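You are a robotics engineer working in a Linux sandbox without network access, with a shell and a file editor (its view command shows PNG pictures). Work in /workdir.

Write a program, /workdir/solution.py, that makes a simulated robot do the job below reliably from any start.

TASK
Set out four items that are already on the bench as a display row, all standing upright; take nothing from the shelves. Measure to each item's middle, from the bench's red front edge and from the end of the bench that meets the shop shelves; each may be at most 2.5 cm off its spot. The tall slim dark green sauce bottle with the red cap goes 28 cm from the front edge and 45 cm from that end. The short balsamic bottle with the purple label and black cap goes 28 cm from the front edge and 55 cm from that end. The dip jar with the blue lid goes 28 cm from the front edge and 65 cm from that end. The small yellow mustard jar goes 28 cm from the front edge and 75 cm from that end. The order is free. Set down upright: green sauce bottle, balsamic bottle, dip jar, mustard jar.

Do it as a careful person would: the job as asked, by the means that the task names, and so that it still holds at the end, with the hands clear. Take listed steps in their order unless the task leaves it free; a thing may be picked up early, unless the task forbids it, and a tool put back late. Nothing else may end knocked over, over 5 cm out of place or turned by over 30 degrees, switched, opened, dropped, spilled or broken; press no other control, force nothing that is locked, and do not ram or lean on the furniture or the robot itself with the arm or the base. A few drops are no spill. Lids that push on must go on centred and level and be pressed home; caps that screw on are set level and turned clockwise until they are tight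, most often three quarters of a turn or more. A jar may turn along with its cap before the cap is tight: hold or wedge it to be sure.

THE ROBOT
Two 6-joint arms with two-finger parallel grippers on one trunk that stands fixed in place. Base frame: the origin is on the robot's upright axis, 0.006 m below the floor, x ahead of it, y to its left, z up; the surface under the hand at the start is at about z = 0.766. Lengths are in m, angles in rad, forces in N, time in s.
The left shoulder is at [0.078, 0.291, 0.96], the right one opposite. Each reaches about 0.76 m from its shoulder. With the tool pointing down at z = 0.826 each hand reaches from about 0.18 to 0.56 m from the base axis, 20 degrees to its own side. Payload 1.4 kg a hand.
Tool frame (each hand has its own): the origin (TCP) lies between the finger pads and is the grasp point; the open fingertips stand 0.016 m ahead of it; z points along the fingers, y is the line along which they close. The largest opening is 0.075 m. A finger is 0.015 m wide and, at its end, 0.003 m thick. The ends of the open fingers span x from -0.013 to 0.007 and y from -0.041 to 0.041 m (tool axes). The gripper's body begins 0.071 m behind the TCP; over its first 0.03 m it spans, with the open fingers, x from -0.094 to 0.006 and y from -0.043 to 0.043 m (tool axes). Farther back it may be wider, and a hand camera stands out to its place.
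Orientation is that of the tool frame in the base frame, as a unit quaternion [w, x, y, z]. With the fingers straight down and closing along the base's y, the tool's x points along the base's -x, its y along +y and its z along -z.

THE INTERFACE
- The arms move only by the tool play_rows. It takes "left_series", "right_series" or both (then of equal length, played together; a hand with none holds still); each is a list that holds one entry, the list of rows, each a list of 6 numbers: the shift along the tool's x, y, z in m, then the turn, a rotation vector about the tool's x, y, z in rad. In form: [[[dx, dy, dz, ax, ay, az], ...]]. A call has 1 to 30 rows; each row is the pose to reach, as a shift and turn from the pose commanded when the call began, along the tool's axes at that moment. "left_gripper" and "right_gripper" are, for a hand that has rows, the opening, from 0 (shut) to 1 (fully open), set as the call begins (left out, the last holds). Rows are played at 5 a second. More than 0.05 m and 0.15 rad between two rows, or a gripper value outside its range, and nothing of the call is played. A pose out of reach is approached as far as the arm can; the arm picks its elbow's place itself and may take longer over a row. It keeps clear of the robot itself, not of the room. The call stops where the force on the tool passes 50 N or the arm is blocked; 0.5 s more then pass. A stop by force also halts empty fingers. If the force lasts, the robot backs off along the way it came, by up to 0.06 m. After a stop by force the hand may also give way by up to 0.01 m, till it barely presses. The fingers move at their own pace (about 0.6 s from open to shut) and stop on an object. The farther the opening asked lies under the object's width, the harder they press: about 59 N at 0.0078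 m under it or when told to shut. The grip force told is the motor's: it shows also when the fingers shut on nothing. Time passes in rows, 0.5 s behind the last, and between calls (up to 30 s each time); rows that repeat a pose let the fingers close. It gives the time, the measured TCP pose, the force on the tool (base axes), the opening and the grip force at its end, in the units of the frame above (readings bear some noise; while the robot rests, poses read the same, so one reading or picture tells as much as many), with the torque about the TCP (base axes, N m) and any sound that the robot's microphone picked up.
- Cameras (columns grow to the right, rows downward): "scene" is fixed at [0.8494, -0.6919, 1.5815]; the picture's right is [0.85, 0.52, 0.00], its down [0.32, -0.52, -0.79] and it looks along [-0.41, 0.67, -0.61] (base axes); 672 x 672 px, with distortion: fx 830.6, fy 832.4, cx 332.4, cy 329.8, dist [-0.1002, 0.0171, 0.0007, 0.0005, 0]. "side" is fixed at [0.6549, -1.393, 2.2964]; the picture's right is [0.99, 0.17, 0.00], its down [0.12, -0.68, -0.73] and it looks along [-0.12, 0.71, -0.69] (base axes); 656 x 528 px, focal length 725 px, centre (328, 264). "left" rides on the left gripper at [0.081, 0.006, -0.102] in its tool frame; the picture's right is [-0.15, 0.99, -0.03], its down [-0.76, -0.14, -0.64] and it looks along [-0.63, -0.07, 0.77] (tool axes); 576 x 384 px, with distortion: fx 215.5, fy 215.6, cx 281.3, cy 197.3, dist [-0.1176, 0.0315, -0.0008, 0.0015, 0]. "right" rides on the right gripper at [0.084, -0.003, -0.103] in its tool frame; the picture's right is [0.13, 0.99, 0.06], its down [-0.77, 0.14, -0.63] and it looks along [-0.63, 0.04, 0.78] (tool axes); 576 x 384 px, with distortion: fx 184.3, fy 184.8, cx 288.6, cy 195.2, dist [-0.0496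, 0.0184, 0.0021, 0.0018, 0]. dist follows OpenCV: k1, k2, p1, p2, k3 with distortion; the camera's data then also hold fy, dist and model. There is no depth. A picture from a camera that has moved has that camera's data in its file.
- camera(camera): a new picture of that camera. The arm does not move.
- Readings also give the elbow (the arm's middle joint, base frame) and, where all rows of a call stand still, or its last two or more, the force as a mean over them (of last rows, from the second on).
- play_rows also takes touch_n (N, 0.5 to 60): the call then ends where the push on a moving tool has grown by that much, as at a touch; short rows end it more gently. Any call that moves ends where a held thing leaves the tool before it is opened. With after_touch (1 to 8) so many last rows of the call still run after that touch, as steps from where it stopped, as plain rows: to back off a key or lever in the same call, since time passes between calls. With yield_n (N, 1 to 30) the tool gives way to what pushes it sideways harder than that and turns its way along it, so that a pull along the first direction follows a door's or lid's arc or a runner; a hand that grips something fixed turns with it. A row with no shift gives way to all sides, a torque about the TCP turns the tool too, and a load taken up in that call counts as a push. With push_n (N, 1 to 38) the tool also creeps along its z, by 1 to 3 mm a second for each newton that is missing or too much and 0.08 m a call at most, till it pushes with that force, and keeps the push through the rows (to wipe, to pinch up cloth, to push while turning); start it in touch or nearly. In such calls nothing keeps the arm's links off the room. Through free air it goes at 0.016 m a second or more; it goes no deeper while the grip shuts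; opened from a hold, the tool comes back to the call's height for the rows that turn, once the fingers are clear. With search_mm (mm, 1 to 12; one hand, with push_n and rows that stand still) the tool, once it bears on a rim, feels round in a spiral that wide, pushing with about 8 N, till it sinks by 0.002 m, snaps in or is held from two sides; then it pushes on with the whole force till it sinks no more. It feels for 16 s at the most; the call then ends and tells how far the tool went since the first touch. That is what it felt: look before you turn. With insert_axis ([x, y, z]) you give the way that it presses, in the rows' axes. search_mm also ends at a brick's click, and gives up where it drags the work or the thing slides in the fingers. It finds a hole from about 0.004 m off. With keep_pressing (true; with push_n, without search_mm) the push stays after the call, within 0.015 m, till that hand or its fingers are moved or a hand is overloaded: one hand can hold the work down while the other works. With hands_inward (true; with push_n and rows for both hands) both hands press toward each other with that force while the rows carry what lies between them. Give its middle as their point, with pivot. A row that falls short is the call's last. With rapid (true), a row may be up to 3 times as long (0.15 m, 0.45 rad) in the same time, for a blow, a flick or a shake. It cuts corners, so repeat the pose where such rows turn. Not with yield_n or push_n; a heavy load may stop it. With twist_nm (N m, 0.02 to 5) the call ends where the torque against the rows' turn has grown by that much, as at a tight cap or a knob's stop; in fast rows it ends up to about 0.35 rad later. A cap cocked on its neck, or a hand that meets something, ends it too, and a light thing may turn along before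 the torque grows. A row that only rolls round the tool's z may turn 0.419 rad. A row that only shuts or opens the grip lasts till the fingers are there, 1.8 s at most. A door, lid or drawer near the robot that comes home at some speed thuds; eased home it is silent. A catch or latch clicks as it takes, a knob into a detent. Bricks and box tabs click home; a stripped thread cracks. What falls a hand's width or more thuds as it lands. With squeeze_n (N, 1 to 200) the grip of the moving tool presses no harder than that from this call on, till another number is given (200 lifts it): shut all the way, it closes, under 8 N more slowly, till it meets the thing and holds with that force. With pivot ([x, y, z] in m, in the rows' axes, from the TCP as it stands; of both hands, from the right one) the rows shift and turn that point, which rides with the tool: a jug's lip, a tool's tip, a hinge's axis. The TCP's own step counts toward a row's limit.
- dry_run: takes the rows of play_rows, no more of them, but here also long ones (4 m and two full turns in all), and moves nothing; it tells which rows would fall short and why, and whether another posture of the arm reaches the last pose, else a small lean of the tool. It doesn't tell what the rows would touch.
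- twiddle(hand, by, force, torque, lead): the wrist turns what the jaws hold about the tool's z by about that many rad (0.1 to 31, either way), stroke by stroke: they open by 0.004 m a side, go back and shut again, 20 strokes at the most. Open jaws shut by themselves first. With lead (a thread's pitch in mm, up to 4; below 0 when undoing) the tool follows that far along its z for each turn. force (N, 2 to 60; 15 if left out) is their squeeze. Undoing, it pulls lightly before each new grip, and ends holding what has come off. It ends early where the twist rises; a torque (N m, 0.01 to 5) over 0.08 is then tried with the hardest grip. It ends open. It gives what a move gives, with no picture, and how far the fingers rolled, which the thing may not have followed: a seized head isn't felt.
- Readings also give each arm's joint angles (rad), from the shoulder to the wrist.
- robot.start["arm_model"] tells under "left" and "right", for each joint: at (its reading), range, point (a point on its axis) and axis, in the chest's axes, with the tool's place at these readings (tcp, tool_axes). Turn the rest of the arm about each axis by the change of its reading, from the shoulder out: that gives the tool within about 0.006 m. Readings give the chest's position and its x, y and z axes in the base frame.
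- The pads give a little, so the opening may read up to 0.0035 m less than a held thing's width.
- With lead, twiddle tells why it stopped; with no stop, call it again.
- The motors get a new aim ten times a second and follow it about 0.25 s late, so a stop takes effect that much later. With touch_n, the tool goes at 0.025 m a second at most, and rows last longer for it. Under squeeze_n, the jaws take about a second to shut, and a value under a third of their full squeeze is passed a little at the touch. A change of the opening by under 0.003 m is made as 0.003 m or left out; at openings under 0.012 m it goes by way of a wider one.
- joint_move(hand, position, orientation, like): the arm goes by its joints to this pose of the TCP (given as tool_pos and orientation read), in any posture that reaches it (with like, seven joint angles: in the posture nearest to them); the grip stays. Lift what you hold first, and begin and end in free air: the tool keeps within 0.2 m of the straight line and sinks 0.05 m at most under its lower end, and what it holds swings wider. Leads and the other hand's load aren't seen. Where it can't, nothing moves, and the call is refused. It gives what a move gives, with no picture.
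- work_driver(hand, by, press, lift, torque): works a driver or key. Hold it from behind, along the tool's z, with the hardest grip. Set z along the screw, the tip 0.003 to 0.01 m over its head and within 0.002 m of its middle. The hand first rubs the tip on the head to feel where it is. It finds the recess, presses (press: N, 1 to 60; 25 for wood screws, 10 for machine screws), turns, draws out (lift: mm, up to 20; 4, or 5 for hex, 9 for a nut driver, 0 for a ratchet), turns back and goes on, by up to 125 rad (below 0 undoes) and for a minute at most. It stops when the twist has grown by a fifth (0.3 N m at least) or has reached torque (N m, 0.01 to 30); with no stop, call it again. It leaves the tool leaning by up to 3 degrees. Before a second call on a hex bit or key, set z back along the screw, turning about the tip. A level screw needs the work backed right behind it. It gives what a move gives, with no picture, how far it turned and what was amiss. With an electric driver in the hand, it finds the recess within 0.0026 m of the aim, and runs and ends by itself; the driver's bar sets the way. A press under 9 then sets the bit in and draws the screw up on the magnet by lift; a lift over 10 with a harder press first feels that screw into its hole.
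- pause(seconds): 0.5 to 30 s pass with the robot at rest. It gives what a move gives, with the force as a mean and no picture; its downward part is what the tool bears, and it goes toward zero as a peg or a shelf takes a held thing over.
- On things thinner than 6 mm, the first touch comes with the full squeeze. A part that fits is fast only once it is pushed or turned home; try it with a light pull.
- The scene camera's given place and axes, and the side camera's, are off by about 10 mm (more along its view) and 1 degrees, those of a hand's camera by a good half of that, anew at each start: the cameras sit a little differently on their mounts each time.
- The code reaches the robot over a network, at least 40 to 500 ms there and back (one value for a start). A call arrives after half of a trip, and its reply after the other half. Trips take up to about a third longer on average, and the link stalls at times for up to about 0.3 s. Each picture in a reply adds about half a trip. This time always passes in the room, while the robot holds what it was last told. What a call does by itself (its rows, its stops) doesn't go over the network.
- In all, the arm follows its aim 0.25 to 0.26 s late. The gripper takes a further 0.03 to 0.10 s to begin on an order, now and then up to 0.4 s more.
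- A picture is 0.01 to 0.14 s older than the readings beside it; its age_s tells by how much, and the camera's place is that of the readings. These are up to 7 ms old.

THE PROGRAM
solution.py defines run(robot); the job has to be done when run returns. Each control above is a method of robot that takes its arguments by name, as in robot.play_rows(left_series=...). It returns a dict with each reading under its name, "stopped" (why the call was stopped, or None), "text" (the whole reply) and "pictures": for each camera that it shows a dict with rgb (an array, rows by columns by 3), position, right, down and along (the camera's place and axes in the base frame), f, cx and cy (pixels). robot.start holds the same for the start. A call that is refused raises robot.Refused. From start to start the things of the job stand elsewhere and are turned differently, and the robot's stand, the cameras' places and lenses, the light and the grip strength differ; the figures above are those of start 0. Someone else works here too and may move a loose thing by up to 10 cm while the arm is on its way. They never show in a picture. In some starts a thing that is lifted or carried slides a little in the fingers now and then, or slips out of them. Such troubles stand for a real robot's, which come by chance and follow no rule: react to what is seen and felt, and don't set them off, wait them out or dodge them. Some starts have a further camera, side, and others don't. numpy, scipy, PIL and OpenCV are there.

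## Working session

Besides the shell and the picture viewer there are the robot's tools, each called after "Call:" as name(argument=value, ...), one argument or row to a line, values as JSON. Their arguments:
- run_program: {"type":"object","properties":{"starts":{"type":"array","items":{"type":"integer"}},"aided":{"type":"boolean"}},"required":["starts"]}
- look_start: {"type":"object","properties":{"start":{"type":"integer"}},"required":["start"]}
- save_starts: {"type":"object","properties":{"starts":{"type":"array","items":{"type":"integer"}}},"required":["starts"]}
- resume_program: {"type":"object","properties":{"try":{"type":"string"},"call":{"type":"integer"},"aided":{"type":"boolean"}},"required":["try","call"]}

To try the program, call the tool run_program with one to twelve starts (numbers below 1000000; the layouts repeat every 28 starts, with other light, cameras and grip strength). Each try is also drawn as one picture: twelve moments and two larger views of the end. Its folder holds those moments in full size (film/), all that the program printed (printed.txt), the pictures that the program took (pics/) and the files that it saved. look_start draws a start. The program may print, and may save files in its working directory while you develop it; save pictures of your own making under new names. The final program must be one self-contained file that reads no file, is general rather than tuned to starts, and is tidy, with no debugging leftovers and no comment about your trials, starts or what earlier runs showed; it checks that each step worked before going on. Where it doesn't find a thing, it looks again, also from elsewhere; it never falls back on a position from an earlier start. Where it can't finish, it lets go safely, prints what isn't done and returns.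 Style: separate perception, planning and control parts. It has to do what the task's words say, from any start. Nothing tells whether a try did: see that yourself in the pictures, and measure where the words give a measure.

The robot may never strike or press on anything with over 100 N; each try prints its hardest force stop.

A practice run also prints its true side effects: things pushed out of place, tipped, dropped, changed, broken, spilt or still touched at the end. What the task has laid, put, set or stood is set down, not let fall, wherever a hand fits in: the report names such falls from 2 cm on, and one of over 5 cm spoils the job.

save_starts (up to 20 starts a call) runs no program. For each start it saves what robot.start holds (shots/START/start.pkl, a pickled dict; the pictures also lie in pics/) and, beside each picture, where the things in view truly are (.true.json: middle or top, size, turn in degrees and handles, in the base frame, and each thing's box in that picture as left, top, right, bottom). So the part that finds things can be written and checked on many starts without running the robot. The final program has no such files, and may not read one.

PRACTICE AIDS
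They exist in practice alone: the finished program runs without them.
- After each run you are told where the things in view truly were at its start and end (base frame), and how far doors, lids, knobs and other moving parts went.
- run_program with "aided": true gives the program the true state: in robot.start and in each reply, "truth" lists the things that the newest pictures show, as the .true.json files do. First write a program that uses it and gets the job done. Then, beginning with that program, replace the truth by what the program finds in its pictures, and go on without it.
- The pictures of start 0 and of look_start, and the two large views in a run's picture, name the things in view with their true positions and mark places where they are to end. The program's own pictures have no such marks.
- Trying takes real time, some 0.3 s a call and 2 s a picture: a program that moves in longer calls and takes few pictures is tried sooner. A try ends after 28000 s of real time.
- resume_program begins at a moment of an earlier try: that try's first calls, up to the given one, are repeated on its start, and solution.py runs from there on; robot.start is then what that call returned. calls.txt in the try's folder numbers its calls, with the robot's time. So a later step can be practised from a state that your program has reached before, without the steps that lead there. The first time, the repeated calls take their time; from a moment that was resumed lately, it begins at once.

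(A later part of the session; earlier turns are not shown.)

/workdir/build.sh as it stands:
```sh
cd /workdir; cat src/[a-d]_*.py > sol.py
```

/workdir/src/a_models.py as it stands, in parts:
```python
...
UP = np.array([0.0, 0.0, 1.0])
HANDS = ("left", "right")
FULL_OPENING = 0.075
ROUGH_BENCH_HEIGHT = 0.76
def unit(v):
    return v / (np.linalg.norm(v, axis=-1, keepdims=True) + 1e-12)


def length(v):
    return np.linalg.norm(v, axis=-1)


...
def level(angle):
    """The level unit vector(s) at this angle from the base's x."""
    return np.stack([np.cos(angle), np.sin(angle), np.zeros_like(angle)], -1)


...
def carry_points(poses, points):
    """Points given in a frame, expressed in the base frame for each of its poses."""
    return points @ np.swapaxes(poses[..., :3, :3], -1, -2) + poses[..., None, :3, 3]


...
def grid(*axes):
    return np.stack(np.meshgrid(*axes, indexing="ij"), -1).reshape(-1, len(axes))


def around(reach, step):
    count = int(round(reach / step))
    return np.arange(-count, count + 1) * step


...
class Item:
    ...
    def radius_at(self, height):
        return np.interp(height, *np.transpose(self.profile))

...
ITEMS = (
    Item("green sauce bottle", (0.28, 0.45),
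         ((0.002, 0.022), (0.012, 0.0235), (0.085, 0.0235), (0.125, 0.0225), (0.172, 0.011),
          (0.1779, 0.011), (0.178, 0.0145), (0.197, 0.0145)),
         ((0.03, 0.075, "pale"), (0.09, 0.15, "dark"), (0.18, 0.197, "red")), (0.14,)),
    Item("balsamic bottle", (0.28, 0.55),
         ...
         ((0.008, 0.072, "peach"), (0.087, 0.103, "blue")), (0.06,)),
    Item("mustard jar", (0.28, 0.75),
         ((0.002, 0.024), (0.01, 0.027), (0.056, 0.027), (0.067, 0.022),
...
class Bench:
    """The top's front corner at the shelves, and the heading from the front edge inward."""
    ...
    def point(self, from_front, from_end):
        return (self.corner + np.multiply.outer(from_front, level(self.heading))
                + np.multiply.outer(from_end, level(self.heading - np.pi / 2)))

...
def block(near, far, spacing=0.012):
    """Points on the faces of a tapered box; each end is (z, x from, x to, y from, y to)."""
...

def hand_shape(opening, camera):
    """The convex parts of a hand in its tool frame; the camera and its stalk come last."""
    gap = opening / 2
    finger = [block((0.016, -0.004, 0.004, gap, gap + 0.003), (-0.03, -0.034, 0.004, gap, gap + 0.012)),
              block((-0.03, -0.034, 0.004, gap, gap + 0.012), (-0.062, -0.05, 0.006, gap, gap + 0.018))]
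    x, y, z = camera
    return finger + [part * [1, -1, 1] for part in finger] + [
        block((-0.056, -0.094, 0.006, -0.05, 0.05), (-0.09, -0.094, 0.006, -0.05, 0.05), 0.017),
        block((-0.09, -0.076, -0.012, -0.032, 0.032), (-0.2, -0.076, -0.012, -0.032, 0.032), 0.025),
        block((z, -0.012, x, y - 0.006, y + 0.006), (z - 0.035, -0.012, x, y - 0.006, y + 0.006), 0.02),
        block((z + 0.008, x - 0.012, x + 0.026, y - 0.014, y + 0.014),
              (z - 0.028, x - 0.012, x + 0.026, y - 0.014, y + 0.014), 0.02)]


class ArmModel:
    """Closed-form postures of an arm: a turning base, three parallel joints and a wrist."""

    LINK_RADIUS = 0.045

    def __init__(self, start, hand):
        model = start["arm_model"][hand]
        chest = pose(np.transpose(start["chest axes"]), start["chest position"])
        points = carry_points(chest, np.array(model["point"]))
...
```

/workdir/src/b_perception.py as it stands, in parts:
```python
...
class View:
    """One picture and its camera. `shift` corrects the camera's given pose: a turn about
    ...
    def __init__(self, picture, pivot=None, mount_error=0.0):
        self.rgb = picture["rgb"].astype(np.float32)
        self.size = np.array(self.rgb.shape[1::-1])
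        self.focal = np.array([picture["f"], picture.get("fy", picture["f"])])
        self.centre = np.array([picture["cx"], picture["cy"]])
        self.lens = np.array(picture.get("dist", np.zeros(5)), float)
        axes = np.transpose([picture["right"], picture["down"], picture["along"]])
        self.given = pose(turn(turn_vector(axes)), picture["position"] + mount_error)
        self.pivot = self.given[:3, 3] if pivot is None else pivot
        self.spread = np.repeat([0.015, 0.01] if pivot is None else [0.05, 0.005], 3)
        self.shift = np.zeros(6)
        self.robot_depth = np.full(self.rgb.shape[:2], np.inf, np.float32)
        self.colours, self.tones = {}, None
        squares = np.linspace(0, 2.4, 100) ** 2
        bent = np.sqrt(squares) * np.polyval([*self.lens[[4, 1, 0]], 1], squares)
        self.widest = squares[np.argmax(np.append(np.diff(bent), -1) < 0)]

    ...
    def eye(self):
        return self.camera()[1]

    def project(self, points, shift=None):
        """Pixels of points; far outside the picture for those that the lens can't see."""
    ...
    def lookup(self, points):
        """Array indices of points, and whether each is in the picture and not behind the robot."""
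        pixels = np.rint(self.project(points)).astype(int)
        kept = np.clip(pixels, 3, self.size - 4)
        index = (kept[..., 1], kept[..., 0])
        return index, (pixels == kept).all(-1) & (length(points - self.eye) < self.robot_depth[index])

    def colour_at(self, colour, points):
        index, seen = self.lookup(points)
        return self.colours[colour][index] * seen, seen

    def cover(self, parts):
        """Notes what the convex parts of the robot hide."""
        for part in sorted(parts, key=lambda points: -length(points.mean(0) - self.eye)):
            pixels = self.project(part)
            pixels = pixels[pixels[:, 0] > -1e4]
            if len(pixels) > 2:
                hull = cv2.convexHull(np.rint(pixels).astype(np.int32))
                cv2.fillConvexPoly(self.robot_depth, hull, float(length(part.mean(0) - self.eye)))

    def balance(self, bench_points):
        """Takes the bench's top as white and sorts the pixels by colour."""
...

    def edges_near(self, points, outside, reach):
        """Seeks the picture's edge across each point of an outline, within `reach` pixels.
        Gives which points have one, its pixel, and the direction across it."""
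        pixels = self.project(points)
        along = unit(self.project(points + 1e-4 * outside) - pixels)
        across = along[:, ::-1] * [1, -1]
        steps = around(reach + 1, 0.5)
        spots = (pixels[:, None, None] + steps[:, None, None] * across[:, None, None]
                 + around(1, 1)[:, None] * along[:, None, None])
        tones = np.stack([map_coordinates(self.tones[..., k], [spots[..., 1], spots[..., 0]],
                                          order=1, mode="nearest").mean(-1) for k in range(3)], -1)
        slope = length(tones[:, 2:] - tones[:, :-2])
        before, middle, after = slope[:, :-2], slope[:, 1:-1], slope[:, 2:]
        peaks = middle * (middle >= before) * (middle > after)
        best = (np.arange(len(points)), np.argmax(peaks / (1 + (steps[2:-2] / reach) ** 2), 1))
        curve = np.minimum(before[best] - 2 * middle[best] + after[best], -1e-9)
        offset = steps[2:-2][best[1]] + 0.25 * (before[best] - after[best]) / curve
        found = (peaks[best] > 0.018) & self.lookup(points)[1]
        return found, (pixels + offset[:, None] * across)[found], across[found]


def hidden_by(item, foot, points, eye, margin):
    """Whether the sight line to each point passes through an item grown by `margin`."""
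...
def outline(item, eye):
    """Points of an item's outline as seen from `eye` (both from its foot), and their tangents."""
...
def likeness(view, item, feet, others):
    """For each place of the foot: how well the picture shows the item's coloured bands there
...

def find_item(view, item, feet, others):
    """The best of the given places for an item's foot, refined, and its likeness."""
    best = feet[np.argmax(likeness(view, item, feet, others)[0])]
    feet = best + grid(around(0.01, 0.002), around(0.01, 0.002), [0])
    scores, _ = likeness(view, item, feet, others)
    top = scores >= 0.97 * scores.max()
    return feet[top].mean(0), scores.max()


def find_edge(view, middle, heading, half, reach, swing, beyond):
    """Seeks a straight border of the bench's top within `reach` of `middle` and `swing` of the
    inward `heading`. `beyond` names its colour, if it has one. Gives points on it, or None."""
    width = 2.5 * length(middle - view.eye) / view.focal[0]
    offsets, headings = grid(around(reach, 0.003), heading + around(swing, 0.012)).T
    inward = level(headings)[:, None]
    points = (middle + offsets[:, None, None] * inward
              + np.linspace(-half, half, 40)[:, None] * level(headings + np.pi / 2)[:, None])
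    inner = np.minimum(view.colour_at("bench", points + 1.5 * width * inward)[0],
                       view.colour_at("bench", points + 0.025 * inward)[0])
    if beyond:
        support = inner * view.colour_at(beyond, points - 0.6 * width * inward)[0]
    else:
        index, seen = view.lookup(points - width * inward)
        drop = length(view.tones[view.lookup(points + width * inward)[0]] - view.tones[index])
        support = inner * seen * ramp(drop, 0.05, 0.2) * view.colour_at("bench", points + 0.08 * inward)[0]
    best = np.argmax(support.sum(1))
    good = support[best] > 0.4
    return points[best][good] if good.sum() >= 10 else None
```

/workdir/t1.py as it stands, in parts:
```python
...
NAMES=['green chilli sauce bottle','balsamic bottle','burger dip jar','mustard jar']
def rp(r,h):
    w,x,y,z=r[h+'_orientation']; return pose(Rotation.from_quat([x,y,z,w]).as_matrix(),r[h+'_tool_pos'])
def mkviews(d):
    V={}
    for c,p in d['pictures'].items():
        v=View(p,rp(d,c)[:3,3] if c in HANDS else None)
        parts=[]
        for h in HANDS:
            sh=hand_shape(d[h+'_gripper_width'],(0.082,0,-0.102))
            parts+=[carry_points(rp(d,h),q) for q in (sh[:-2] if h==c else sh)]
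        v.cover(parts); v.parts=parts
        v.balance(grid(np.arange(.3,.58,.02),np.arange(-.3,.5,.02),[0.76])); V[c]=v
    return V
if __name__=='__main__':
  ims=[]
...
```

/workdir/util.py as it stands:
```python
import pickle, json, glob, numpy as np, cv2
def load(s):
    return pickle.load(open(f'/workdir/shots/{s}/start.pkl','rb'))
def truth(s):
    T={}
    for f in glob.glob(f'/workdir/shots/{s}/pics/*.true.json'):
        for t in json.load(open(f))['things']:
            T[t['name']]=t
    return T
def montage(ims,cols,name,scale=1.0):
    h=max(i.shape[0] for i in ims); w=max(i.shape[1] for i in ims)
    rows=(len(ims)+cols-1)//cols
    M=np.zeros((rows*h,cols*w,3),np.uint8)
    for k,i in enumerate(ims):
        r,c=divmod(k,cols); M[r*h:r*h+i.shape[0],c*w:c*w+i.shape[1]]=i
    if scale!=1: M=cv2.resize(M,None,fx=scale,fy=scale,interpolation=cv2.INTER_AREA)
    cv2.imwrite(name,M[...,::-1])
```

View /workdir/pics/a.png

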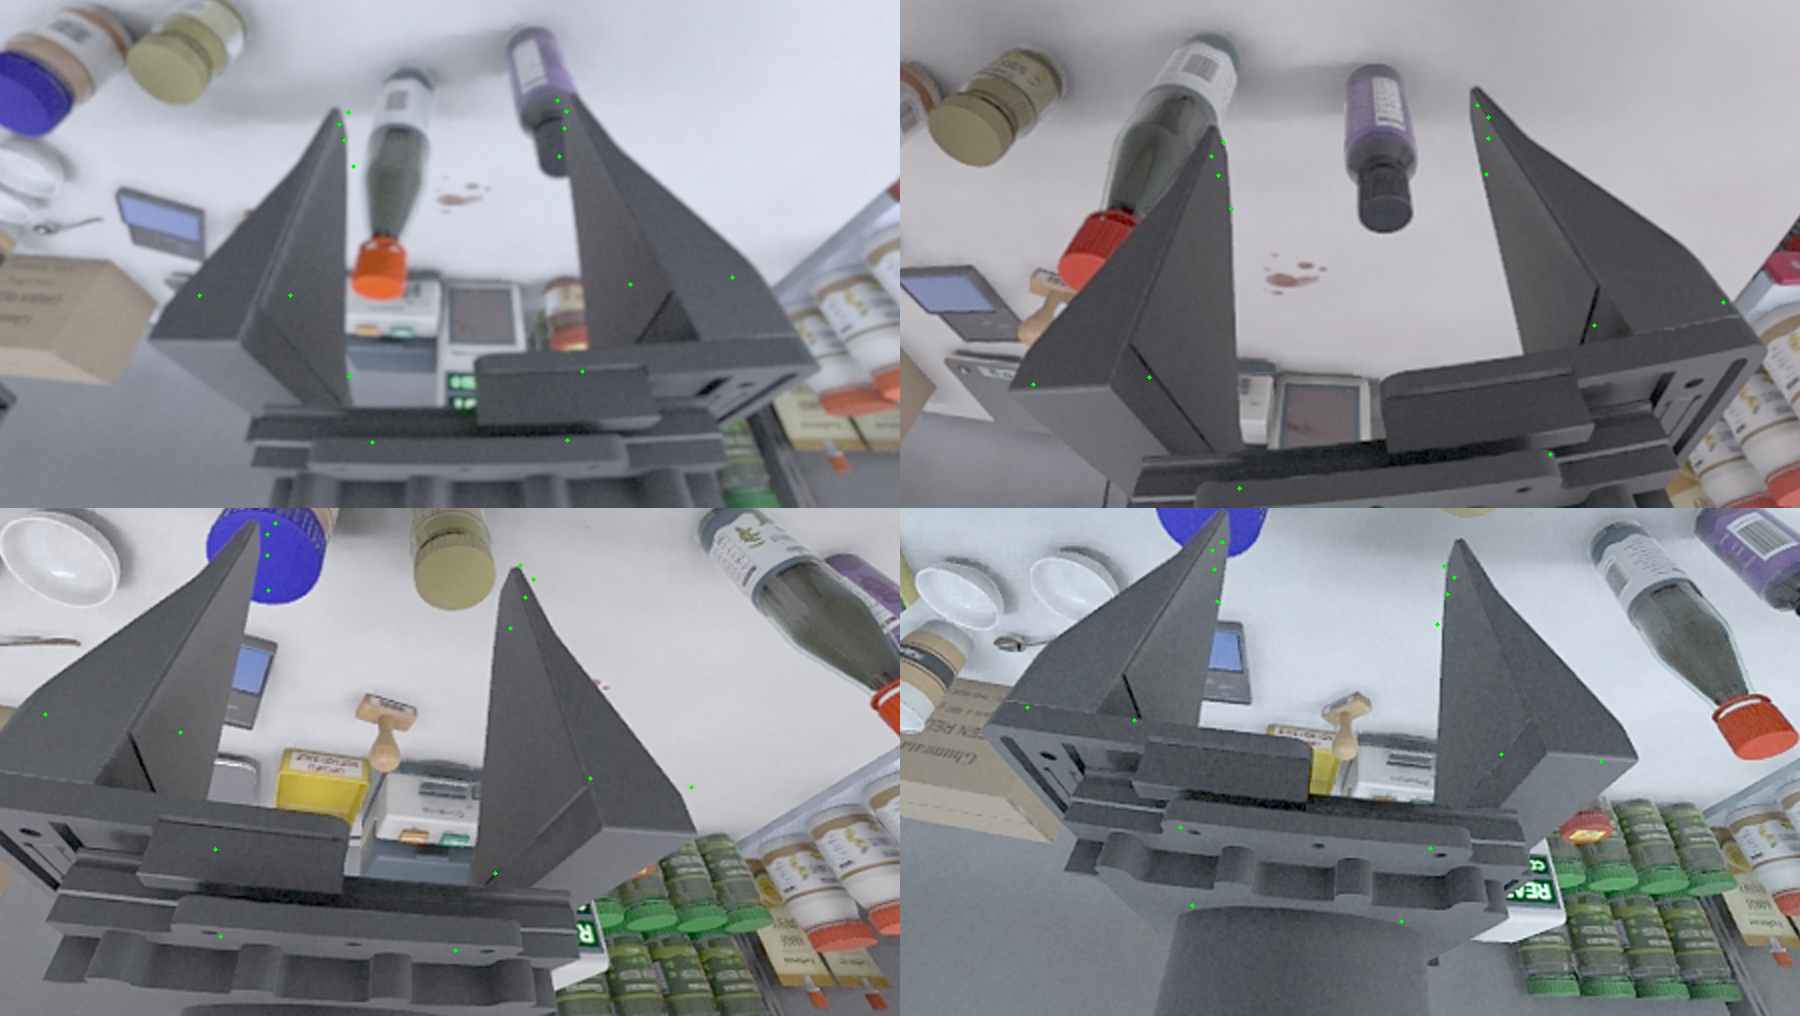

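```bash
cd /workdir; cat > t2.py <<'E'
from t1 import *
from scipy.optimize import least_squares
TIP=np.array([[0.005,.039,.017],[0.005,-.039,.017]])
E=[];A=[];B=[]
for s in range(32):
  d=load(s); V=mkviews(d)
  for h in HANDS:
    v=V[h]; T=rp(d,h); light=(v.tones**2).mean(-1); got=[]
    for tip in TIP:
        u,b=v.project(carry_points(T,np.array([tip,tip+[-.008,np.sign(tip[1])*.003,-.03]])))
        dr=unit(u-b); x0,y0=np.rint(u-25).astype(int)
        w=cv2.resize(light[y0:y0+50,x0:x0+50],None,fx=4,fy=4,interpolation=cv2.INTER_LINEAR)
        n,lab,st,_=cv2.connectedComponentsWithStats((w<0.55).astype(np.uint8))
        k=1+np.argmax(st[1:,4]); yy,xx=np.nonzero(lab==k); P=(np.c_[xx,yy]+.5)/4-.5+[x0,y0]
        e=P@dr; t=P[e>e.max()-0.7].mean(0)
        if 0.3<(e>e.max()-12).sum()/16/144<0.68 and length(t-u)<20: got.append(t)
    if len(got)==2:
        r=least_squares(lambda m:(v.project(carry_points(T,TIP-m))-got).ravel(),np.zeros(3))
        if abs(r.fun).max()>1.5: continue
        E.append(r.x)
        for sg in (1,-1):
            z,x=np.meshgrid(np.arange(.03,-.08,-.00025),np.arange(-.08,.02,.00025),indexing='ij')
            u=v.project(carry_points(T,np.stack([x,0*x+sg*.0375,z],-1).reshape(-1,3)-r.x)).reshape(*x.shape,2).astype(np.float32)
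            A.append(cv2.remap(light,u[...,0],u[...,1],1))
            z,y=np.meshgrid(np.arange(.03,-.08,-.00025),np.arange(0,.1,.00025),indexing='ij')
            u=v.project(carry_points(T,np.stack([0*y+.006,sg*y,z],-1).reshape(-1,3)-r.x)).reshape(*x.shape,2).astype(np.float32)
            B.append(cv2.remap(light,u[...,0],u[...,1],1))
E=np.array(E)*1000; print(len(E),E.mean(0),E.std(0),abs(E).max(0))
A=np.percentile(A,60,axis=0);B=np.percentile(B,60,axis=0)
for i in range(48,360,12):
    a=np.flatnonzero(A[i]<0.53); b=np.flatnonzero(B[i]<0.53)
    if len(a): print('z %.4f inner x %.4f outer y %.4f'%(.03-i*.00025,-.08+a[0]*.00025,b[-1]*.00025))
E
python3 t2.py
```

```text
1 [14.884 -3.173 -3.729] [0. 0. 0.] [14.884  3.173  3.729]
z 0.0150 inner x -0.0033 outer y 0.0403
z 0.0120 inner x -0.0065 outer y 0.0408
z 0.0090 inner x -0.0092 outer y 0.0413
z 0.0060 inner x -0.0125 outer y 0.0418
z 0.0030 inner x -0.0150 outer y 0.0423
z 0.0000 inner x -0.0175 outer y 0.0430
z -0.0030 inner x -0.0190 outer y 0.0435
z -0.0060 inner x -0.0205 outer y 0.0440
z -0.0090 inner x -0.0222 outer y 0.0447
z -0.0120 inner x -0.0240 outer y 0.0460
z -0.0150 inner x -0.0260 outer y 0.0473
z -0.0180 inner x -0.0800 outer y 0.0485
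z -0.0210 inner x -0.0800 outer y 0.0495
z -0.0240 inner x -0.0800 outer y 0.0508
z -0.0270 inner x -0.0800 outer y 0.0522
z -0.0300 inner x -0.0800 outer y 0.0535
z -0.0330 inner x -0.0800 outer y 0.0545
z -0.0360 inner x -0.0800 outer y 0.0555
z -0.0390 inner x -0.0800 outer y 0.0570
z -0.0420 inner x -0.0800 outer y 0.0583
z -0.0450 inner x -0.0800 outer y 0.0595
z -0.0480 inner x -0.0800 outer y 0.0605
z -0.0510 inner x -0.0800 outer y 0.0622
z -0.0540 inner x -0.0800 outer y 0.0998
z -0.0570 inner x -0.0800 outer y 0.0998
```

```bash
cd /workdir; sed -i 's/<0.68 and/<1.15 and/' t2.py; python3 t2.py
```

```text
13 [-0.099  0.647  1.303] [4.936 3.663 5.188] [14.884  8.711 10.6  ]
z 0.0150 inner x -0.0035 outer y 0.0400
z 0.0120 inner x -0.0070 outer y 0.0408
z 0.0090 inner x -0.0100 outer y 0.0413
z 0.0060 inner x -0.0125 outer y 0.0418
z 0.0030 inner x -0.0152 outer y 0.0423
z 0.0000 inner x -0.0175 outer y 0.0428
z -0.0030 inner x -0.0195 outer y 0.0433
z -0.0060 inner x -0.0212 outer y 0.0440
z -0.0090 inner x -0.0232 outer y 0.0445
z -0.0120 inner x -0.0253 outer y 0.0452
z -0.0150 inner x -0.0275 outer y 0.0465
z -0.0180 inner x -0.0295 outer y 0.0478
z -0.0210 inner x -0.0800 outer y 0.0490
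z -0.0240 inner x -0.0800 outer y 0.0503
z -0.0270 inner x -0.0800 outer y 0.0518
z -0.0300 inner x -0.0800 outer y 0.0532
z -0.0330 inner x -0.0800 outer y 0.0545
z -0.0360 inner x -0.0800 outer y 0.0558
z -0.0390 inner x -0.0800 outer y 0.0570
z -0.0420 inner x -0.0800 outer y 0.0585
z -0.0450 inner x -0.0800 outer y 0.0598
z -0.0480 inner x -0.0800 outer y 0.0607
z -0.0510 inner x -0.0800 outer y 0.0615
z -0.0540 inner x -0.0800 outer y 0.0850
z -0.0570 inner x -0.0800 outer y 0.0900
```

```bash
cd /workdir; python3 - <<'E'
import re
a=open('src/a_models.py').read()
i=a.index('def hand_shape'); j=a.index('class ArmModel')
a=a[:i]+'''def hand_shape(opening, camera):
    """The convex parts of a hand in its tool frame; the camera and its stalk come last."""
    gap = opening / 2
    sections = [(0.017, -0.002, 0.006, gap, gap + 0.003), (-0.012, -0.026, 0.006, gap, gap + 0.008),
                (-0.052, -0.054, 0.008, gap, gap + 0.026)]
    root = (-0.094, 0.008, gap, gap + 0.027)
    finger = [block(*sections[:2]), block(*sections[1:], 0.016), block((-0.052, *root), (-0.068, *root), 0.018)]
    x, y, z = camera
    prisms = [(-0.062, -0.095, -0.094, 0.006, -0.045, 0.045), (-0.095, -0.2, -0.076, -0.012, -0.032, 0.032),
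              (z - 0.003, z - 0.02, -0.012, x, y - 0.006, y + 0.006),
              (z + 0.008, z - 0.028, x - 0.01, x + 0.026, y - 0.014, y + 0.014)]
    return (finger + [part * [1, -1, 1] for part in finger]
            + [block((front, *section), (back, *section), 0.025) for front, back, *section in prisms])


'''+a[j:]
open('src/a_models.py','w').write(a)

b=open('src/b_perception.py').read()
b=b.replace('''    def edges_near(self, points, outside, reach):
        """Seeks the picture's edge across each point of an outline, within `reach` pixels.
        Gives which points have one, its pixel, and the direction across it."""
        pixels = self.project(points)
        along = unit(self.project(points + 1e-4 * outside) - pixels)
        across = along[:, ::-1] * [1, -1]
''','''    def tones_at(self, pixels):
        return np.stack([map_coordinates(self.tones[..., k], [pixels[..., 1], pixels[..., 0]],
                                         order=1, mode="nearest") for k in range(3)], -1)

    def trace(self, points, tangents):
        """Pixels of an outline, with the directions along and across it."""
        pixels = self.project(points)
        along = unit(self.project(points + 1e-4 * tangents) - pixels)
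        return pixels, along, along[..., ::-1] * [1, -1]

    def edge_strength(self, points, tangents):
        """How clearly the picture has an edge along each point of an outline, 0 to 1."""
        pixels, _, across = self.trace(points, tangents)
        step = length(self.tones_at(pixels + 1.2 * across) - self.tones_at(pixels - 1.2 * across))
        return step / (step + 0.12)

    def edges_near(self, points, tangents, reach):
        """Seeks the picture's edge across each point of an outline, within `reach` pixels.
        Gives which points have one, its pixel, and the direction across it."""
        pixels, along, across = self.trace(points, tangents)
''')
b=b.replace('''        tones = np.stack([map_coordinates(self.tones[..., k], [spots[..., 1], spots[..., 0]],
                                          order=1, mode="nearest").mean(-1) for k in range(3)], -1)
''','''        tones = self.tones_at(spots).mean(2)
''')
b=b.replace('''                cv2.fillConvexPoly(self.robot_depth, hull, float(length(part.mean(0) - self.eye)))
''','''                cv2.fillConvexPoly(self.robot_depth, hull, float(length(part.mean(0) - self.eye)))
        self.robot_depth = cv2.erode(self.robot_depth, np.ones((7, 7), np.uint8))
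''').replace('np.full(self.rgb.shape[:2], np.inf, np.float32)','np.full(self.rgb.shape[:2], 100, np.float32)')
i=b.index('def find_item'); j=b.index('def find_edge')
b=b[:i]+'''def visible_outline(view, item, foot, others):
    """The part of an item's outline, from its foot, that the other items leave in sight."""
    points, tangents = outline(item, view.eye - foot)
    free = np.ones(len(points), bool)
    for other, place in others.items():
        free &= ~hidden_by(other, place, foot + points, view.eye, 0.004)
    return points[free], tangents[free]


def find_item(view, item, feet, others):
    """The best of the given places for an item's foot, drawn to the picture's edges, and its likeness."""
    best = feet[np.argmax(likeness(view, item, feet, others)[0])]
    toward = unit((view.eye - best) * [1, 1, 0])
    points, tangents = visible_outline(view, item, best, others)
    if len(points) < 10:
        return best, 0.0
    feet = best + grid(around(0.036, 0.002), around(0.009, 0.0015)) @ [toward, np.cross(UP, toward)]
    scores, _ = likeness(view, item, feet, others)
    points = feet[:, None] + points
    edges = np.where(view.lookup(points)[1], view.edge_strength(points, tangents), 0.4).mean(1)
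    best = np.argmax(scores * edges ** 3)
    return feet[best], scores[best]


'''+b[j:]
b+='''

def finger_outline():
    """Points on the outline of the open fingers' ends as their camera sees it (tool frame),
    and for each the direction out of the finger."""
    gap = FULL_OPENING / 2
    z = np.linspace(-0.015, 0.014, 12)
    inner = np.stack([np.interp(z, [-0.018, 0, 0.015], [-0.0295, -0.0175, -0.004]), np.full_like(z, gap), z], -1)
    z = np.linspace(-0.045, 0.014, 18)
    outer = np.stack([np.full_like(z, 0.006), np.interp(z, [-0.048, -0.012, 0.015], [0.061, 0.045, 0.04]), z], -1)
    points = np.vstack([inner, outer, [[0.005, 0.039, 0.017]] * 5])
    outward = np.array([[-0.8, 0, 0.6]] * len(inner) + [[0, 0.95, 0.3]] * len(outer) + [[0.6, 0, 0.8]] * 5)
    outward[:len(inner)] += [0, -0.7, 0]
    return np.vstack([points, points * [1, -1, 1]]), np.vstack([outward, outward * [1, -1, 1]])


def find_mount_error(views, tools):
    """How far a hand's camera sits from its given place (tool axes), from where the open fingers show."""
    points, outward = finger_outline()
    best = np.zeros(3)
    for reach, step in ((0.016, 0.002), (0.003, 0.0005)):
        errors = best + grid(*[around(reach, step)] * 3)
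        contrasts = []
        for view, tool in zip(views, tools):
            outside, inside = [
                view.tones_at(view.project(carry_points(tool, points + side * outward - errors[:, None]))).mean(-1)
                for side in (0.0008 + step / 2, -0.0008 - step / 2)]
            contrasts.append(outside - inside)
        best = errors[np.argmax(np.mean(contrasts, (0, 2)))]
    return best


@dataclass
class Sighting:
    """Edge points in a view that belong to an item, or to the bench if `item` is None."""
    view: View
    item: Item
    points: np.ndarray   # from the item's foot, or the bench's two measures
    pixels: np.ndarray
    across: np.ndarray


def sight_item(view, item, foot, others, reach):
    points, tangents = visible_outline(view, item, foot, others)
    found, pixels, across = view.edges_near(foot + points, tangents, reach)
    return [Sighting(view, item, points[found], pixels, across)] if found.sum() >= 12 else []


def sight_border(view, bench, side, points, reach):
    """The border of the white top near the given points; side 0 is the front, 1 the end."""
    inward = level(bench.heading - side * np.pi / 2)
    points = points[view.colour_at("bench", points + 0.025 * inward)[0] > 0.4]
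    points = points[view.lookup(points)[1] & view.lookup(points - 0.01 * inward)[1]]
    if len(points) < 6:
        return []
    pixels, _, across = view.trace(points, unit(points[-1] - points[0]))
    across *= np.sign(np.sum(across * (view.project(points - 0.002 * inward) - pixels), -1))[:, None]
    steps = around(reach + 3, 0.25)
    green = view.tones_at(pixels[:, None] + steps[:, None] * across[:, None])[..., 1] ** 2
    white, darkest = green[:, :6].mean(1), green.min(1)
    offset = steps[np.argmax(green < (white + darkest)[:, None] / 2, 1)] - 0.125
    found = (darkest < 0.75 * white) & (np.abs(offset) <= reach)
    measures = bench.measures(points) * [side, 1 - side]
    pixels = pixels + offset[:, None] * across
    return [Sighting(view, None, measures[found], pixels[found], across[found])] if found.sum() >= 6 else []


def adjust(sightings, bench, feet, views, items, with_bench, tolerances):
    """Fits the given views' shifts, the given items' feet and, if asked, the bench to the sightings.
    `items` maps each item to its expected foot and the spread of that; `tolerances` are the
    misfits in pixels beyond which an edge point counts less, one for each round."""
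    size = itertools.count(4)
    slots = {key: [next(size) for _ in range(2 if key in items else 6)] for key in [*items, *views]}
    state = np.concatenate([bench.corner, [bench.heading], *[feet[item][:2] for item in items],
                            *[view.shift for view in views]])
    expected = np.concatenate([state[:4], *[foot[:2] for foot, _ in items.values()], np.zeros(6 * len(views))])
    spread = np.concatenate([[0.3, 0.3, 0.05, 0.5] if with_bench else [1e-7] * 4,
                             *[[s, s] for _, s in items.values()], *[view.spread for view in views]])

    def misfit(seen, x):
        if seen.item is None:
            points = Bench(x[:3], x[3]).point(*seen.points.T)
        elif seen.item in items:
            points = seen.points + [*x[slots[seen.item]], x[2]]
        else:
            points = seen.points + feet[seen.item]
        pixels = seen.view.project(points, x[slots[seen.view]] if seen.view in slots else None)
        return np.sum((pixels - seen.pixels) * seen.across, -1)

    for tolerance in tolerances:
        normal, pull = np.diag(spread ** -2.0), (expected - state) / spread ** 2
        for seen in sightings:
            columns = [0, 1, 2, 3] + slots.get(seen.item, []) + slots.get(seen.view, [])
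            off = misfit(seen, state)
            slopes = np.array([misfit(seen, state + 1e-6 * nudge) - off
                               for nudge in np.eye(len(state))[columns]]) / 1e-6
            weights = (np.abs(off) < 200) * min(2, 40 / len(off)) / (1 + (off / tolerance) ** 2)
            normal[np.ix_(columns, columns)] += slopes * weights @ slopes.T
            pull[columns] -= slopes * weights @ off
        state = state + np.linalg.solve(normal, pull)
    if with_bench:
        bench.corner, bench.heading = state[:3], state[3]
    for item in items:
        feet[item] = np.append(state[slots[item]], state[2])
    for view in views:
        view.shift = state[slots[view]]
    return [misfit(seen, state) for seen in sightings]


def without(feet, item):
    return {other: foot for other, foot in feet.items() if other is not item}


def agreed_place(finds, tolerance):
    """Of (view, foot, likeness), those that agree with the best supported one."""
    finds = [find for find in finds if find[2] > 0.45]
    groups = [[b for b in finds if length(a[1] - b[1]) < tolerance] for a in finds]
    best = max(groups, key=lambda group: sum(score ** 3 for _, _, score in group), default=[])
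    return best if sum(score ** 3 for _, _, score in best) > 0.17 else []


def find_bench(views):
    """A rough bench from the views' own findings of its red front edge and its end at the
    shelves, which is on the robot's left; and these findings as (view, side, points)."""
    borders = []
    for view in views:
        front = find_edge(view, np.array([0.25, 0.1, ROUGH_BENCH_HEIGHT]), 0, 0.45, 0.15, 0.3, "reddish")
        if front is None:
            continue
        borders.append((view, 0, front))
        run = unit(front[-1] - front[0])
        heading = np.arctan2(-run[0], run[1])
        middle = front[0] + run * (0.65 - front[0, 1]) / run[1] + 0.18 * level(heading)
        end = find_edge(view, middle, heading - np.pi / 2, 0.17, 0.25, 0.12, None)
        if end is not None:
            borders.append((view, 1, end))
    fronts, ends = [[points for _, side, points in borders if side == k] for k in (0, 1)]
    if not ends:
        return None, []
    heading = np.median([np.arctan2(p[0, 0] - p[-1, 0], p[-1, 1] - p[0, 1]) for p in fronts])
    bench = Bench(ROUGH_BENCH_HEIGHT * UP, heading)
    bench.corner = bench.point(np.median(bench.measures(np.vstack(fronts))[:, 0]),
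                               np.median(bench.measures(np.vstack(ends))[:, 1]))
    return bench, [(view, side, points) for view, side, points in borders
                   if abs(np.median(bench.measures(points)[:, side])) < 0.12]


def search_area(bench):
    """Places on the bench's top where an item is looked for."""
    return bench.point(*grid(np.arange(0.0, 0.45, 0.01), np.arange(0.15, 1.1, 0.01)).T)


def survey(views):
    """Finds bench and items in the views and corrects the views' poses. Gives bench and feet."""
    bench, borders = find_bench(views)
    if bench is None:
        return None, {}
    sightings = [seen for view, side, points in borders for seen in sight_border(view, bench, side, points, 5)]
    feet = {}
    for item in ITEMS:
        finds = agreed_place([(view, *find_item(view, item, search_area(bench), {})) for view in views], 0.1)
        if finds:
            feet[item] = np.median([foot for _, foot, _ in finds], 0)
            sightings += [seen for view, foot, _ in finds for seen in sight_item(view, item, foot, {}, 3)]
    loose = {item: (foot, 0.1) for item, foot in feet.items()}
    adjust(sightings, bench, feet, views, loose, True, (30, 15, 8, 4, 2, 1, 1))
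    for reach in (4, 2.5):
        sightings = []
        for view in views:
            sightings += sight_border(view, bench, 0, bench.point(0, np.arange(0.01, 1.2, 0.012)), reach)
            sightings += sight_border(view, bench, 1, bench.point(np.arange(0.015, 0.4, 0.006), 0), reach)
            for item, foot in feet.items():
                if likeness(view, item, foot[None], without(feet, item))[0][0] > 0.35:
                    sightings += sight_item(view, item, foot, without(feet, item), reach)
        survey.last = sightings, adjust(sightings, bench, feet, views, loose, True, (1.5, 1, 0.7, 0.7))
    return bench, feet
'''
open('src/b_perception.py','w').write(b)
E
sh build.sh; cat > t3.py <<'E'
from t1 import *
def draw(v,bench,feet,sight=(),k=1):
    im=cv2.resize(((v.rgb/255.)**0.7*255).astype(np.uint8),None,fx=k,fy=k,interpolation=cv2.INTER_CUBIC)
    def dots(U,c):
        for u in U:
            if abs(u).max()<3000: cv2.circle(im,tuple(np.rint((u+.5)*k-.5).astype(int)),1 if k>1 else 0,c,-1)
    for it,f in feet.items(): dots(v.project(outline(it,v.eye-f)[0]+f),(0,255,0))
    if bench:
        dots(v.project(bench.point(0,np.arange(0,1.2,.01))),(255,255,0)); dots(v.project(bench.point(np.arange(0,.4,.01),0)),(255,255,0))
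    for s in sight:
        if s.view is v: dots(s.pixels,(255,0,255))
    cs,_=cv2.findContours((v.robot_depth<50).astype(np.uint8),cv2.RETR_LIST,cv2.CHAIN_APPROX_NONE); cv2.drawContours(im,[c*k for c in cs],-1,(0,255,255),1)
    return im
def calviews(d):
    V=mkviews(d); M={}
    for h in HANDS:
        T=rp(d,h); m=find_mount_error([V[h]],[T]); M[h]=m
        v=View(d['pictures'][h],T[:3,3],T[:3,:3]@m); v.cover(V[h].parts); v.balance(grid(np.arange(.3,.58,.02),np.arange(-.3,.5,.02),[0.76])); V[h]=v
    return V,M
if __name__=='__main__':
  ims=[]; RES=[]
  for s in range(32):
    d=load(s);T=truth(s); t=time.time()
    V,M=calviews(d); views=list(V.values())
    bench,feet=survey(views)
    z=T['mustard jar']['foot_top_z'][0]
    tf={it:np.array([*T[n]['centre'][:2],z]) for it,n in zip(ITEMS,NAMES)}
    err=np.array([feet[it]-tf[it] for it in feet])*1000
    est=np.array([bench.measures(feet[it]) for it in feet])
    sg,off=survey.last
    if s in (2,3): ims+=[draw(v,bench,feet,sg) for v in views]
    b2=Bench(bench.corner.copy(),bench.heading); f2=dict(tf); b2.corner[2]=z
    b=T.get('stocking bench')
    adjust(sg,b2,f2,views,{},True,(3,1,1,.7,.7))
    print(s,len(feet),'mean err',err.mean(0).round(0),'rel',abs(err-err.mean(0)).max().round(1),'hd %.1f'%np.degrees(bench.heading),b and (b['yaw']+90,b2.measures(np.array(b['top']))),'goalerr',(1000*(bench.point(.28,.6)-b2.point(.28,.6))).round(0),'rot',*[np.degrees(V[h].shift[:3]).round(1) for h in HANDS],*[(1000*V[h].shift[3:]).round(0) for h in HANDS],'%.0fs'%(time.time()-t))
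    for q,o in zip(sg,off):
        if q.item:
            P=q.points+feet[q.item]; rad=unit(q.points*[1,1,0])
            g=np.sum((q.view.project(P+.001*rad)-q.view.project(P))*q.across,-1)
            RES+=[(ITEMS.index(q.item),p[2],-a/c,length(P[0]-q.view.eye)) for p,a,c in zip(q.points,o,g) if abs(c)>.4]
  montage(ims,4,'pics/a.png',0.7); np.save('res.npy',RES)
E
python3 t3.py; python3 -c "
import numpy as np
R=np.load('/workdir/res.npy')
for k in range(4):
    r=R[R[:,0]==k]; print(k,' '.join('%d:%+.1f'%(z*1000,np.median(r[r[:,1].round(4)==z,2])) for z in np.unique(r[:,1].round(4))))
"
```

```text
0 4 mean err [ 2.  1. -8.] rel 3.0 hd -3.9 (-4.0, array([0.517, 0.796])) goalerr [ 1.  6. -7.] rot [-1.5  1.   1.6] [-1.2 -1.4 -1.3] [-2.  2.  1.] [0. 1. 3.] 2s
1 4 mean err [-1. -1. -6.] rel 2.8 hd -1.0 (-1.0, array([0.517, 0.797])) goalerr [-2.  2. -6.] rot [-0.1 -0.9 -1.8] [-0.1 -0.1  1.1] [ 0. -2.  1.] [5. 4. 4.] 2s
2 4 mean err [ 1. -2. -6.] rel 2.6 hd -3.5 None goalerr [ 1.  2. -4.] rot [-1.7 -1.  -0.2] [ 1.4 -2.5 -0.4] [-1. -3.  4.] [-3.  6.  4.] 2s
3 4 mean err [-2. -1. -6.] rel 3.2 hd -4.0 (-4.0, array([0.518, 0.804])) goalerr [-3.  1. -4.] rot [0.3 1.8 1. ] [-2.5  3.5 -0.2] [-2. -4.  2.] [4. 2. 5.] 2s
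4 4 mean err [ -0.   1. -11.] rel 2.2 hd 1.7 (2.0, array([0.518, 0.802])) goalerr [-1.  3. -8.] rot [-1.7 -2.  -1.4] [ 0.5 -1.8  0.6] [-4. -5.  4.] [-3.  9.  9.] 2s
5 4 mean err [ -0.  -0. -12.] rel 3.4 hd 1.6 (1.0, array([0.518, 0.814])) goalerr [-2.  2. -8.] rot [-1.9 -0.5 -2.3] [-0.1  0.5 -1.6] [ 3. -9. 12.] [2. 3. 6.] 2s
6 4 mean err [ 4. -5. -5.] rel 3.5 hd -0.4 (-1.0, array([0.517, 0.799])) goalerr [ 2.  2. -5.] rot [ 0.1 -0.3  1.7] [ 2.7 -2.8 -5.5] [-2.  2.  2.] [-4. 12. -1.] 2s
7 4 mean err [ 5. -1. -4.] rel 3.3 hd -2.5 (-2.0, array([0.517, 0.798])) goalerr [ 5.  7. -4.] rot [-1.7 -2.4 -0.3] [-1.6  0.1 -1.2] [-4. -2.  2.] [ 1. -2.  3.] 2s
8 4 mean err [ 3.  3. -9.] rel 4.1 hd -2.3 None goalerr [ 1. 14. -7.] rot [-0.3 -4.4 -3.7] [-1.4  2.2  1.2] [-2. -1.  6.] [ 2. -4.  4.] 2s
9 4 mean err [ 2.  4. -6.] rel 3.4 hd -6.0 (-6.0, array([0.518, 0.802])) goalerr [ 2.  8. -5.] rot [-3.1  0.5  4.6] [-0.8  2.9  0.5] [-3. -3.  2.] [ 2. -6.  3.] 2s
10 4 mean err [ 1. -1. -9.] rel 3.4 hd -2.0 (-2.0, array([0.517, 0.802])) goalerr [-0.  6. -8.] rot [ 2.8 -0.3  0.3] [-0.7  0.  -0.8] [-1.  4.  4.] [ 1. -2.  2.] 2s
11 4 mean err [ 2.  3. -5.] rel 1.7 hd 0.7 (1.0, array([0.517, 0.793])) goalerr [ 1.  5. -5.] rot [-2.3 -0.5  3.7] [-1.  -0.8  3.1] [ 0. -8.  4.] [-1.  0.  1.] 2s
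12 4 mean err [-2.  5. -6.] rel 2.8 hd 4.0 (4.0, array([0.517, 0.796])) goalerr [-4. 14. -5.] rot [0.2 0.4 3.2] [-4.5  2.4  0.6] [-0.  2.  1.] [  5. -12.   3.] 2s
13 4 mean err [ 1.  0. -7.] rel 2.2 hd 4.8 (5.0, array([0.517, 0.802])) goalerr [ 0.  1. -5.] rot [ 1.2 -2.2  2.2] [1.1 1.8 3.4] [-1.  0.  3.] [-2. -1.  3.] 2s
14 4 mean err [ 0.  5. -8.] rel 4.1 hd 6.6 (7.0, array([0.518, 0.798])) goalerr [-3. 13. -5.] rot [0.9 0.1 0.1] [-1.8  3.1  0.8] [-1.  3.  4.] [ 4. -7.  4.] 2s
15 4 mean err [ 2. -4. -3.] rel 2.5 hd 5.3 None goalerr [ 0.  0. -3.] rot [ 0.8  1.1 -0. ] [ 0.9 -0.  -2. ] [-0.  4.  1.] [-2.  3.  2.] 2s
16 4 mean err [ 0.  2. -6.] rel 2.6 hd 3.4 (4.0, array([0.518, 0.8  ])) goalerr [-0.  1. -4.] rot [ 0.  -2.8 -0. ] [-2.   2.2  1.7] [-1. -1.  3.] [-0. -5.  6.] 2sTraceback (most recent call last):
  File "/workdir/t3.py", line 32, in <module>
    b2=Bench(bench.corner.copy(),bench.heading); f2=dict(tf); b2.corner[2]=z
             ^^^^^^^^^^^^
AttributeError: 'NoneType' object has no attribute 'corner'
Traceback (most recent call last):
  File "<string>", line 3, in <module>
    R=np.load('/workdir/res.npy')
FileNotFoundError: [Errno 2] No such file or directory: '/workdir/res.npy'
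```

```bash
cd /workdir; cat > t4.py <<'E'
from t3 import *
RES=[];RIM=[];crops=[];ER=[]
for s in range(32):
    d=load(s);T=truth(s); b=T.get('stocking bench')
    if not b: continue
    V,M=calviews(d); views=list(V.values())
    bench,feet=survey(views)
    if not bench: continue
    z=T['mustard jar']['foot_top_z'][0]
    tf={it:np.array([*T[n]['centre'][:2],z]) for it,n in zip(ITEMS,NAMES)}
    sg,off=survey.last
    b2=Bench(bench.corner.copy(),bench.heading); b2.corner[2]=z
    adjust(sg,b2,tf,views,{},True,(3,1,1))
    b2.corner=np.array(b['top']); b2.corner=b2.point(-.5175,-.8)
    ER.append(1000*np.r_[bench.point(.28,.6)-b2.point(.28,.6),np.mean([bench.measures(feet[i])-b2.measures(tf[i]) for i in feet],0)])
    off=adjust(sg,b2,tf,views,{},False,(3,1,1,.7,.7))
    if s in(7,19):
        for v in views[:2]:
            u=v.project(np.array([f+[0,0,h] for f in tf.values() for h in (0,.1)])).mean(0).astype(int)
            im=draw(v,b2,tf,k=2); x,y=np.clip(u*2-[430,300],0,None); crops.append(im[y:y+600,x:x+860])
    for q,o in zip(sg,off):
        if q.item:
            P=q.points+tf[q.item]; rad=unit(q.points*[1,1,0])
            g=np.sum((q.view.project(P+.001*rad)-q.view.project(P))*q.across,-1)
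            gz=np.sum((q.view.project(P+.001*UP)-q.view.project(P))*q.across,-1)
            RES+=[(ITEMS.index(q.item),p[2],a,c,e,q.view.focal[0]<400) for p,a,c,e in zip(q.points,o,g,gz)]
ER=np.array(ER); print('goal err, item-in-bench err: mean',ER.mean(0),'sd',ER.std(0),'max',abs(ER).max(0))
R=np.array(RES); np.save('res.npy',R)
from scipy.optimize import least_squares
for k,it in enumerate(ITEMS):
    r=R[(R[:,0]==k)&(abs(R[:,3])>.4)]; print(k,' '.join('%d:%.1f'%(z*1000,1000*it.radius_at(z)+np.median((-r[:,2]/r[:,3])[r[:,1].round(4)==z])) for z in np.unique(r[:,1].round(4))))
    for z in (it.profile[0][0],it.profile[-2][0],it.height):
        r=R[(R[:,0]==k)&(R[:,1]==z)]; print('   rim',z,len(r),least_squares(lambda x:r[:,2]+r[:,3:5]@x,[0,0],loss='cauchy',f_scale=.7).x)
montage(crops,2,'pics/a.png')
E
python3 t4.py
```

```text
goal err, item-in-bench err: mean [-0.627  4.829 -6.775  1.152  4.281] sd [2.093 4.667 2.018 0.653 3.572] max [ 4.806 15.633 12.267  2.996 15.147]
0 2:19.7 3:20.8 7:21.8 10:22.6 14:23.3 19:23.4 24:23.4 29:23.5 33:23.5 38:23.2 43:23.4 48:23.5 53:23.6 58:23.6 63:23.0 68:22.4 72:22.5 77:23.2 82:23.7 87:23.7 92:23.4 97:22.9 102:22.9 107:22.4 112:20.9 117:20.6 122:20.7 127:21.3 132:20.3 136:19.2 141:18.0 146:16.8 150:15.6 155:14.3 160:13.2 164:12.2 169:13.2 173:12.3 178:15.4 180:14.1 185:14.3 189:14.3 194:14.4 197:14.6
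   rim 0.002 1072 [-2.5   -0.305]
   rim 0.178 852 [-0.042 -1.441]
   rim 0.197 695 [-0.567  0.812]
1 2:19.1 3:20.7 6:21.3 10:21.4 15:21.5 20:21.5 24:21.4 29:21.3 34:21.4 39:21.4 44:21.4 49:21.4 53:21.4 58:21.5 63:21.5 68:21.5 73:21.5 78:21.6 82:21.4 87:20.9 92:20.7 96:19.9 100:17.0 104:14.3 108:15.4 114:14.2 116:13.9 120:13.9 125:13.9 129:14.0 133:14.1 136:14.1
   rim 0.002 953 [-0.064  3.471]
   rim 0.114 827 [-0.434 -0.229]
   rim 0.136 693 [-0.858  0.754]
2 2:27.3 4:28.7 8:30.4 12:31.8 16:31.6 21:31.4 26:31.4 30:31.4 35:31.4 40:31.4 44:31.4 49:31.8 53:32.2 58:32.3 63:32.1 67:31.4 72:31.3 77:30.3 85:31.7 87:30.9 91:30.9 96:31.0 100:31.0 103:30.6
   rim 0.002 979 [-0.962  1.311]
   rim 0.085 1747 [-0.087 -2.099]
   rim 0.103 1722 [-0.421  0.059]
3 2:22.5 4:24.6 8:26.2 12:25.8 16:25.7 21:25.7 26:26.0 30:26.0 35:26.3 39:26.8 44:27.1 49:27.2 53:27.0 57:26.8 61:23.5 65:24.9 68:24.0 73:24.5 75:25.0 79:25.1 83:25.1 86:24.8
   rim 0.002 840 [2.115 6.332]
   rim 0.073 1437 [0.181 1.224]
   rim 0.086 1430 [-0.183 -0.008]
```

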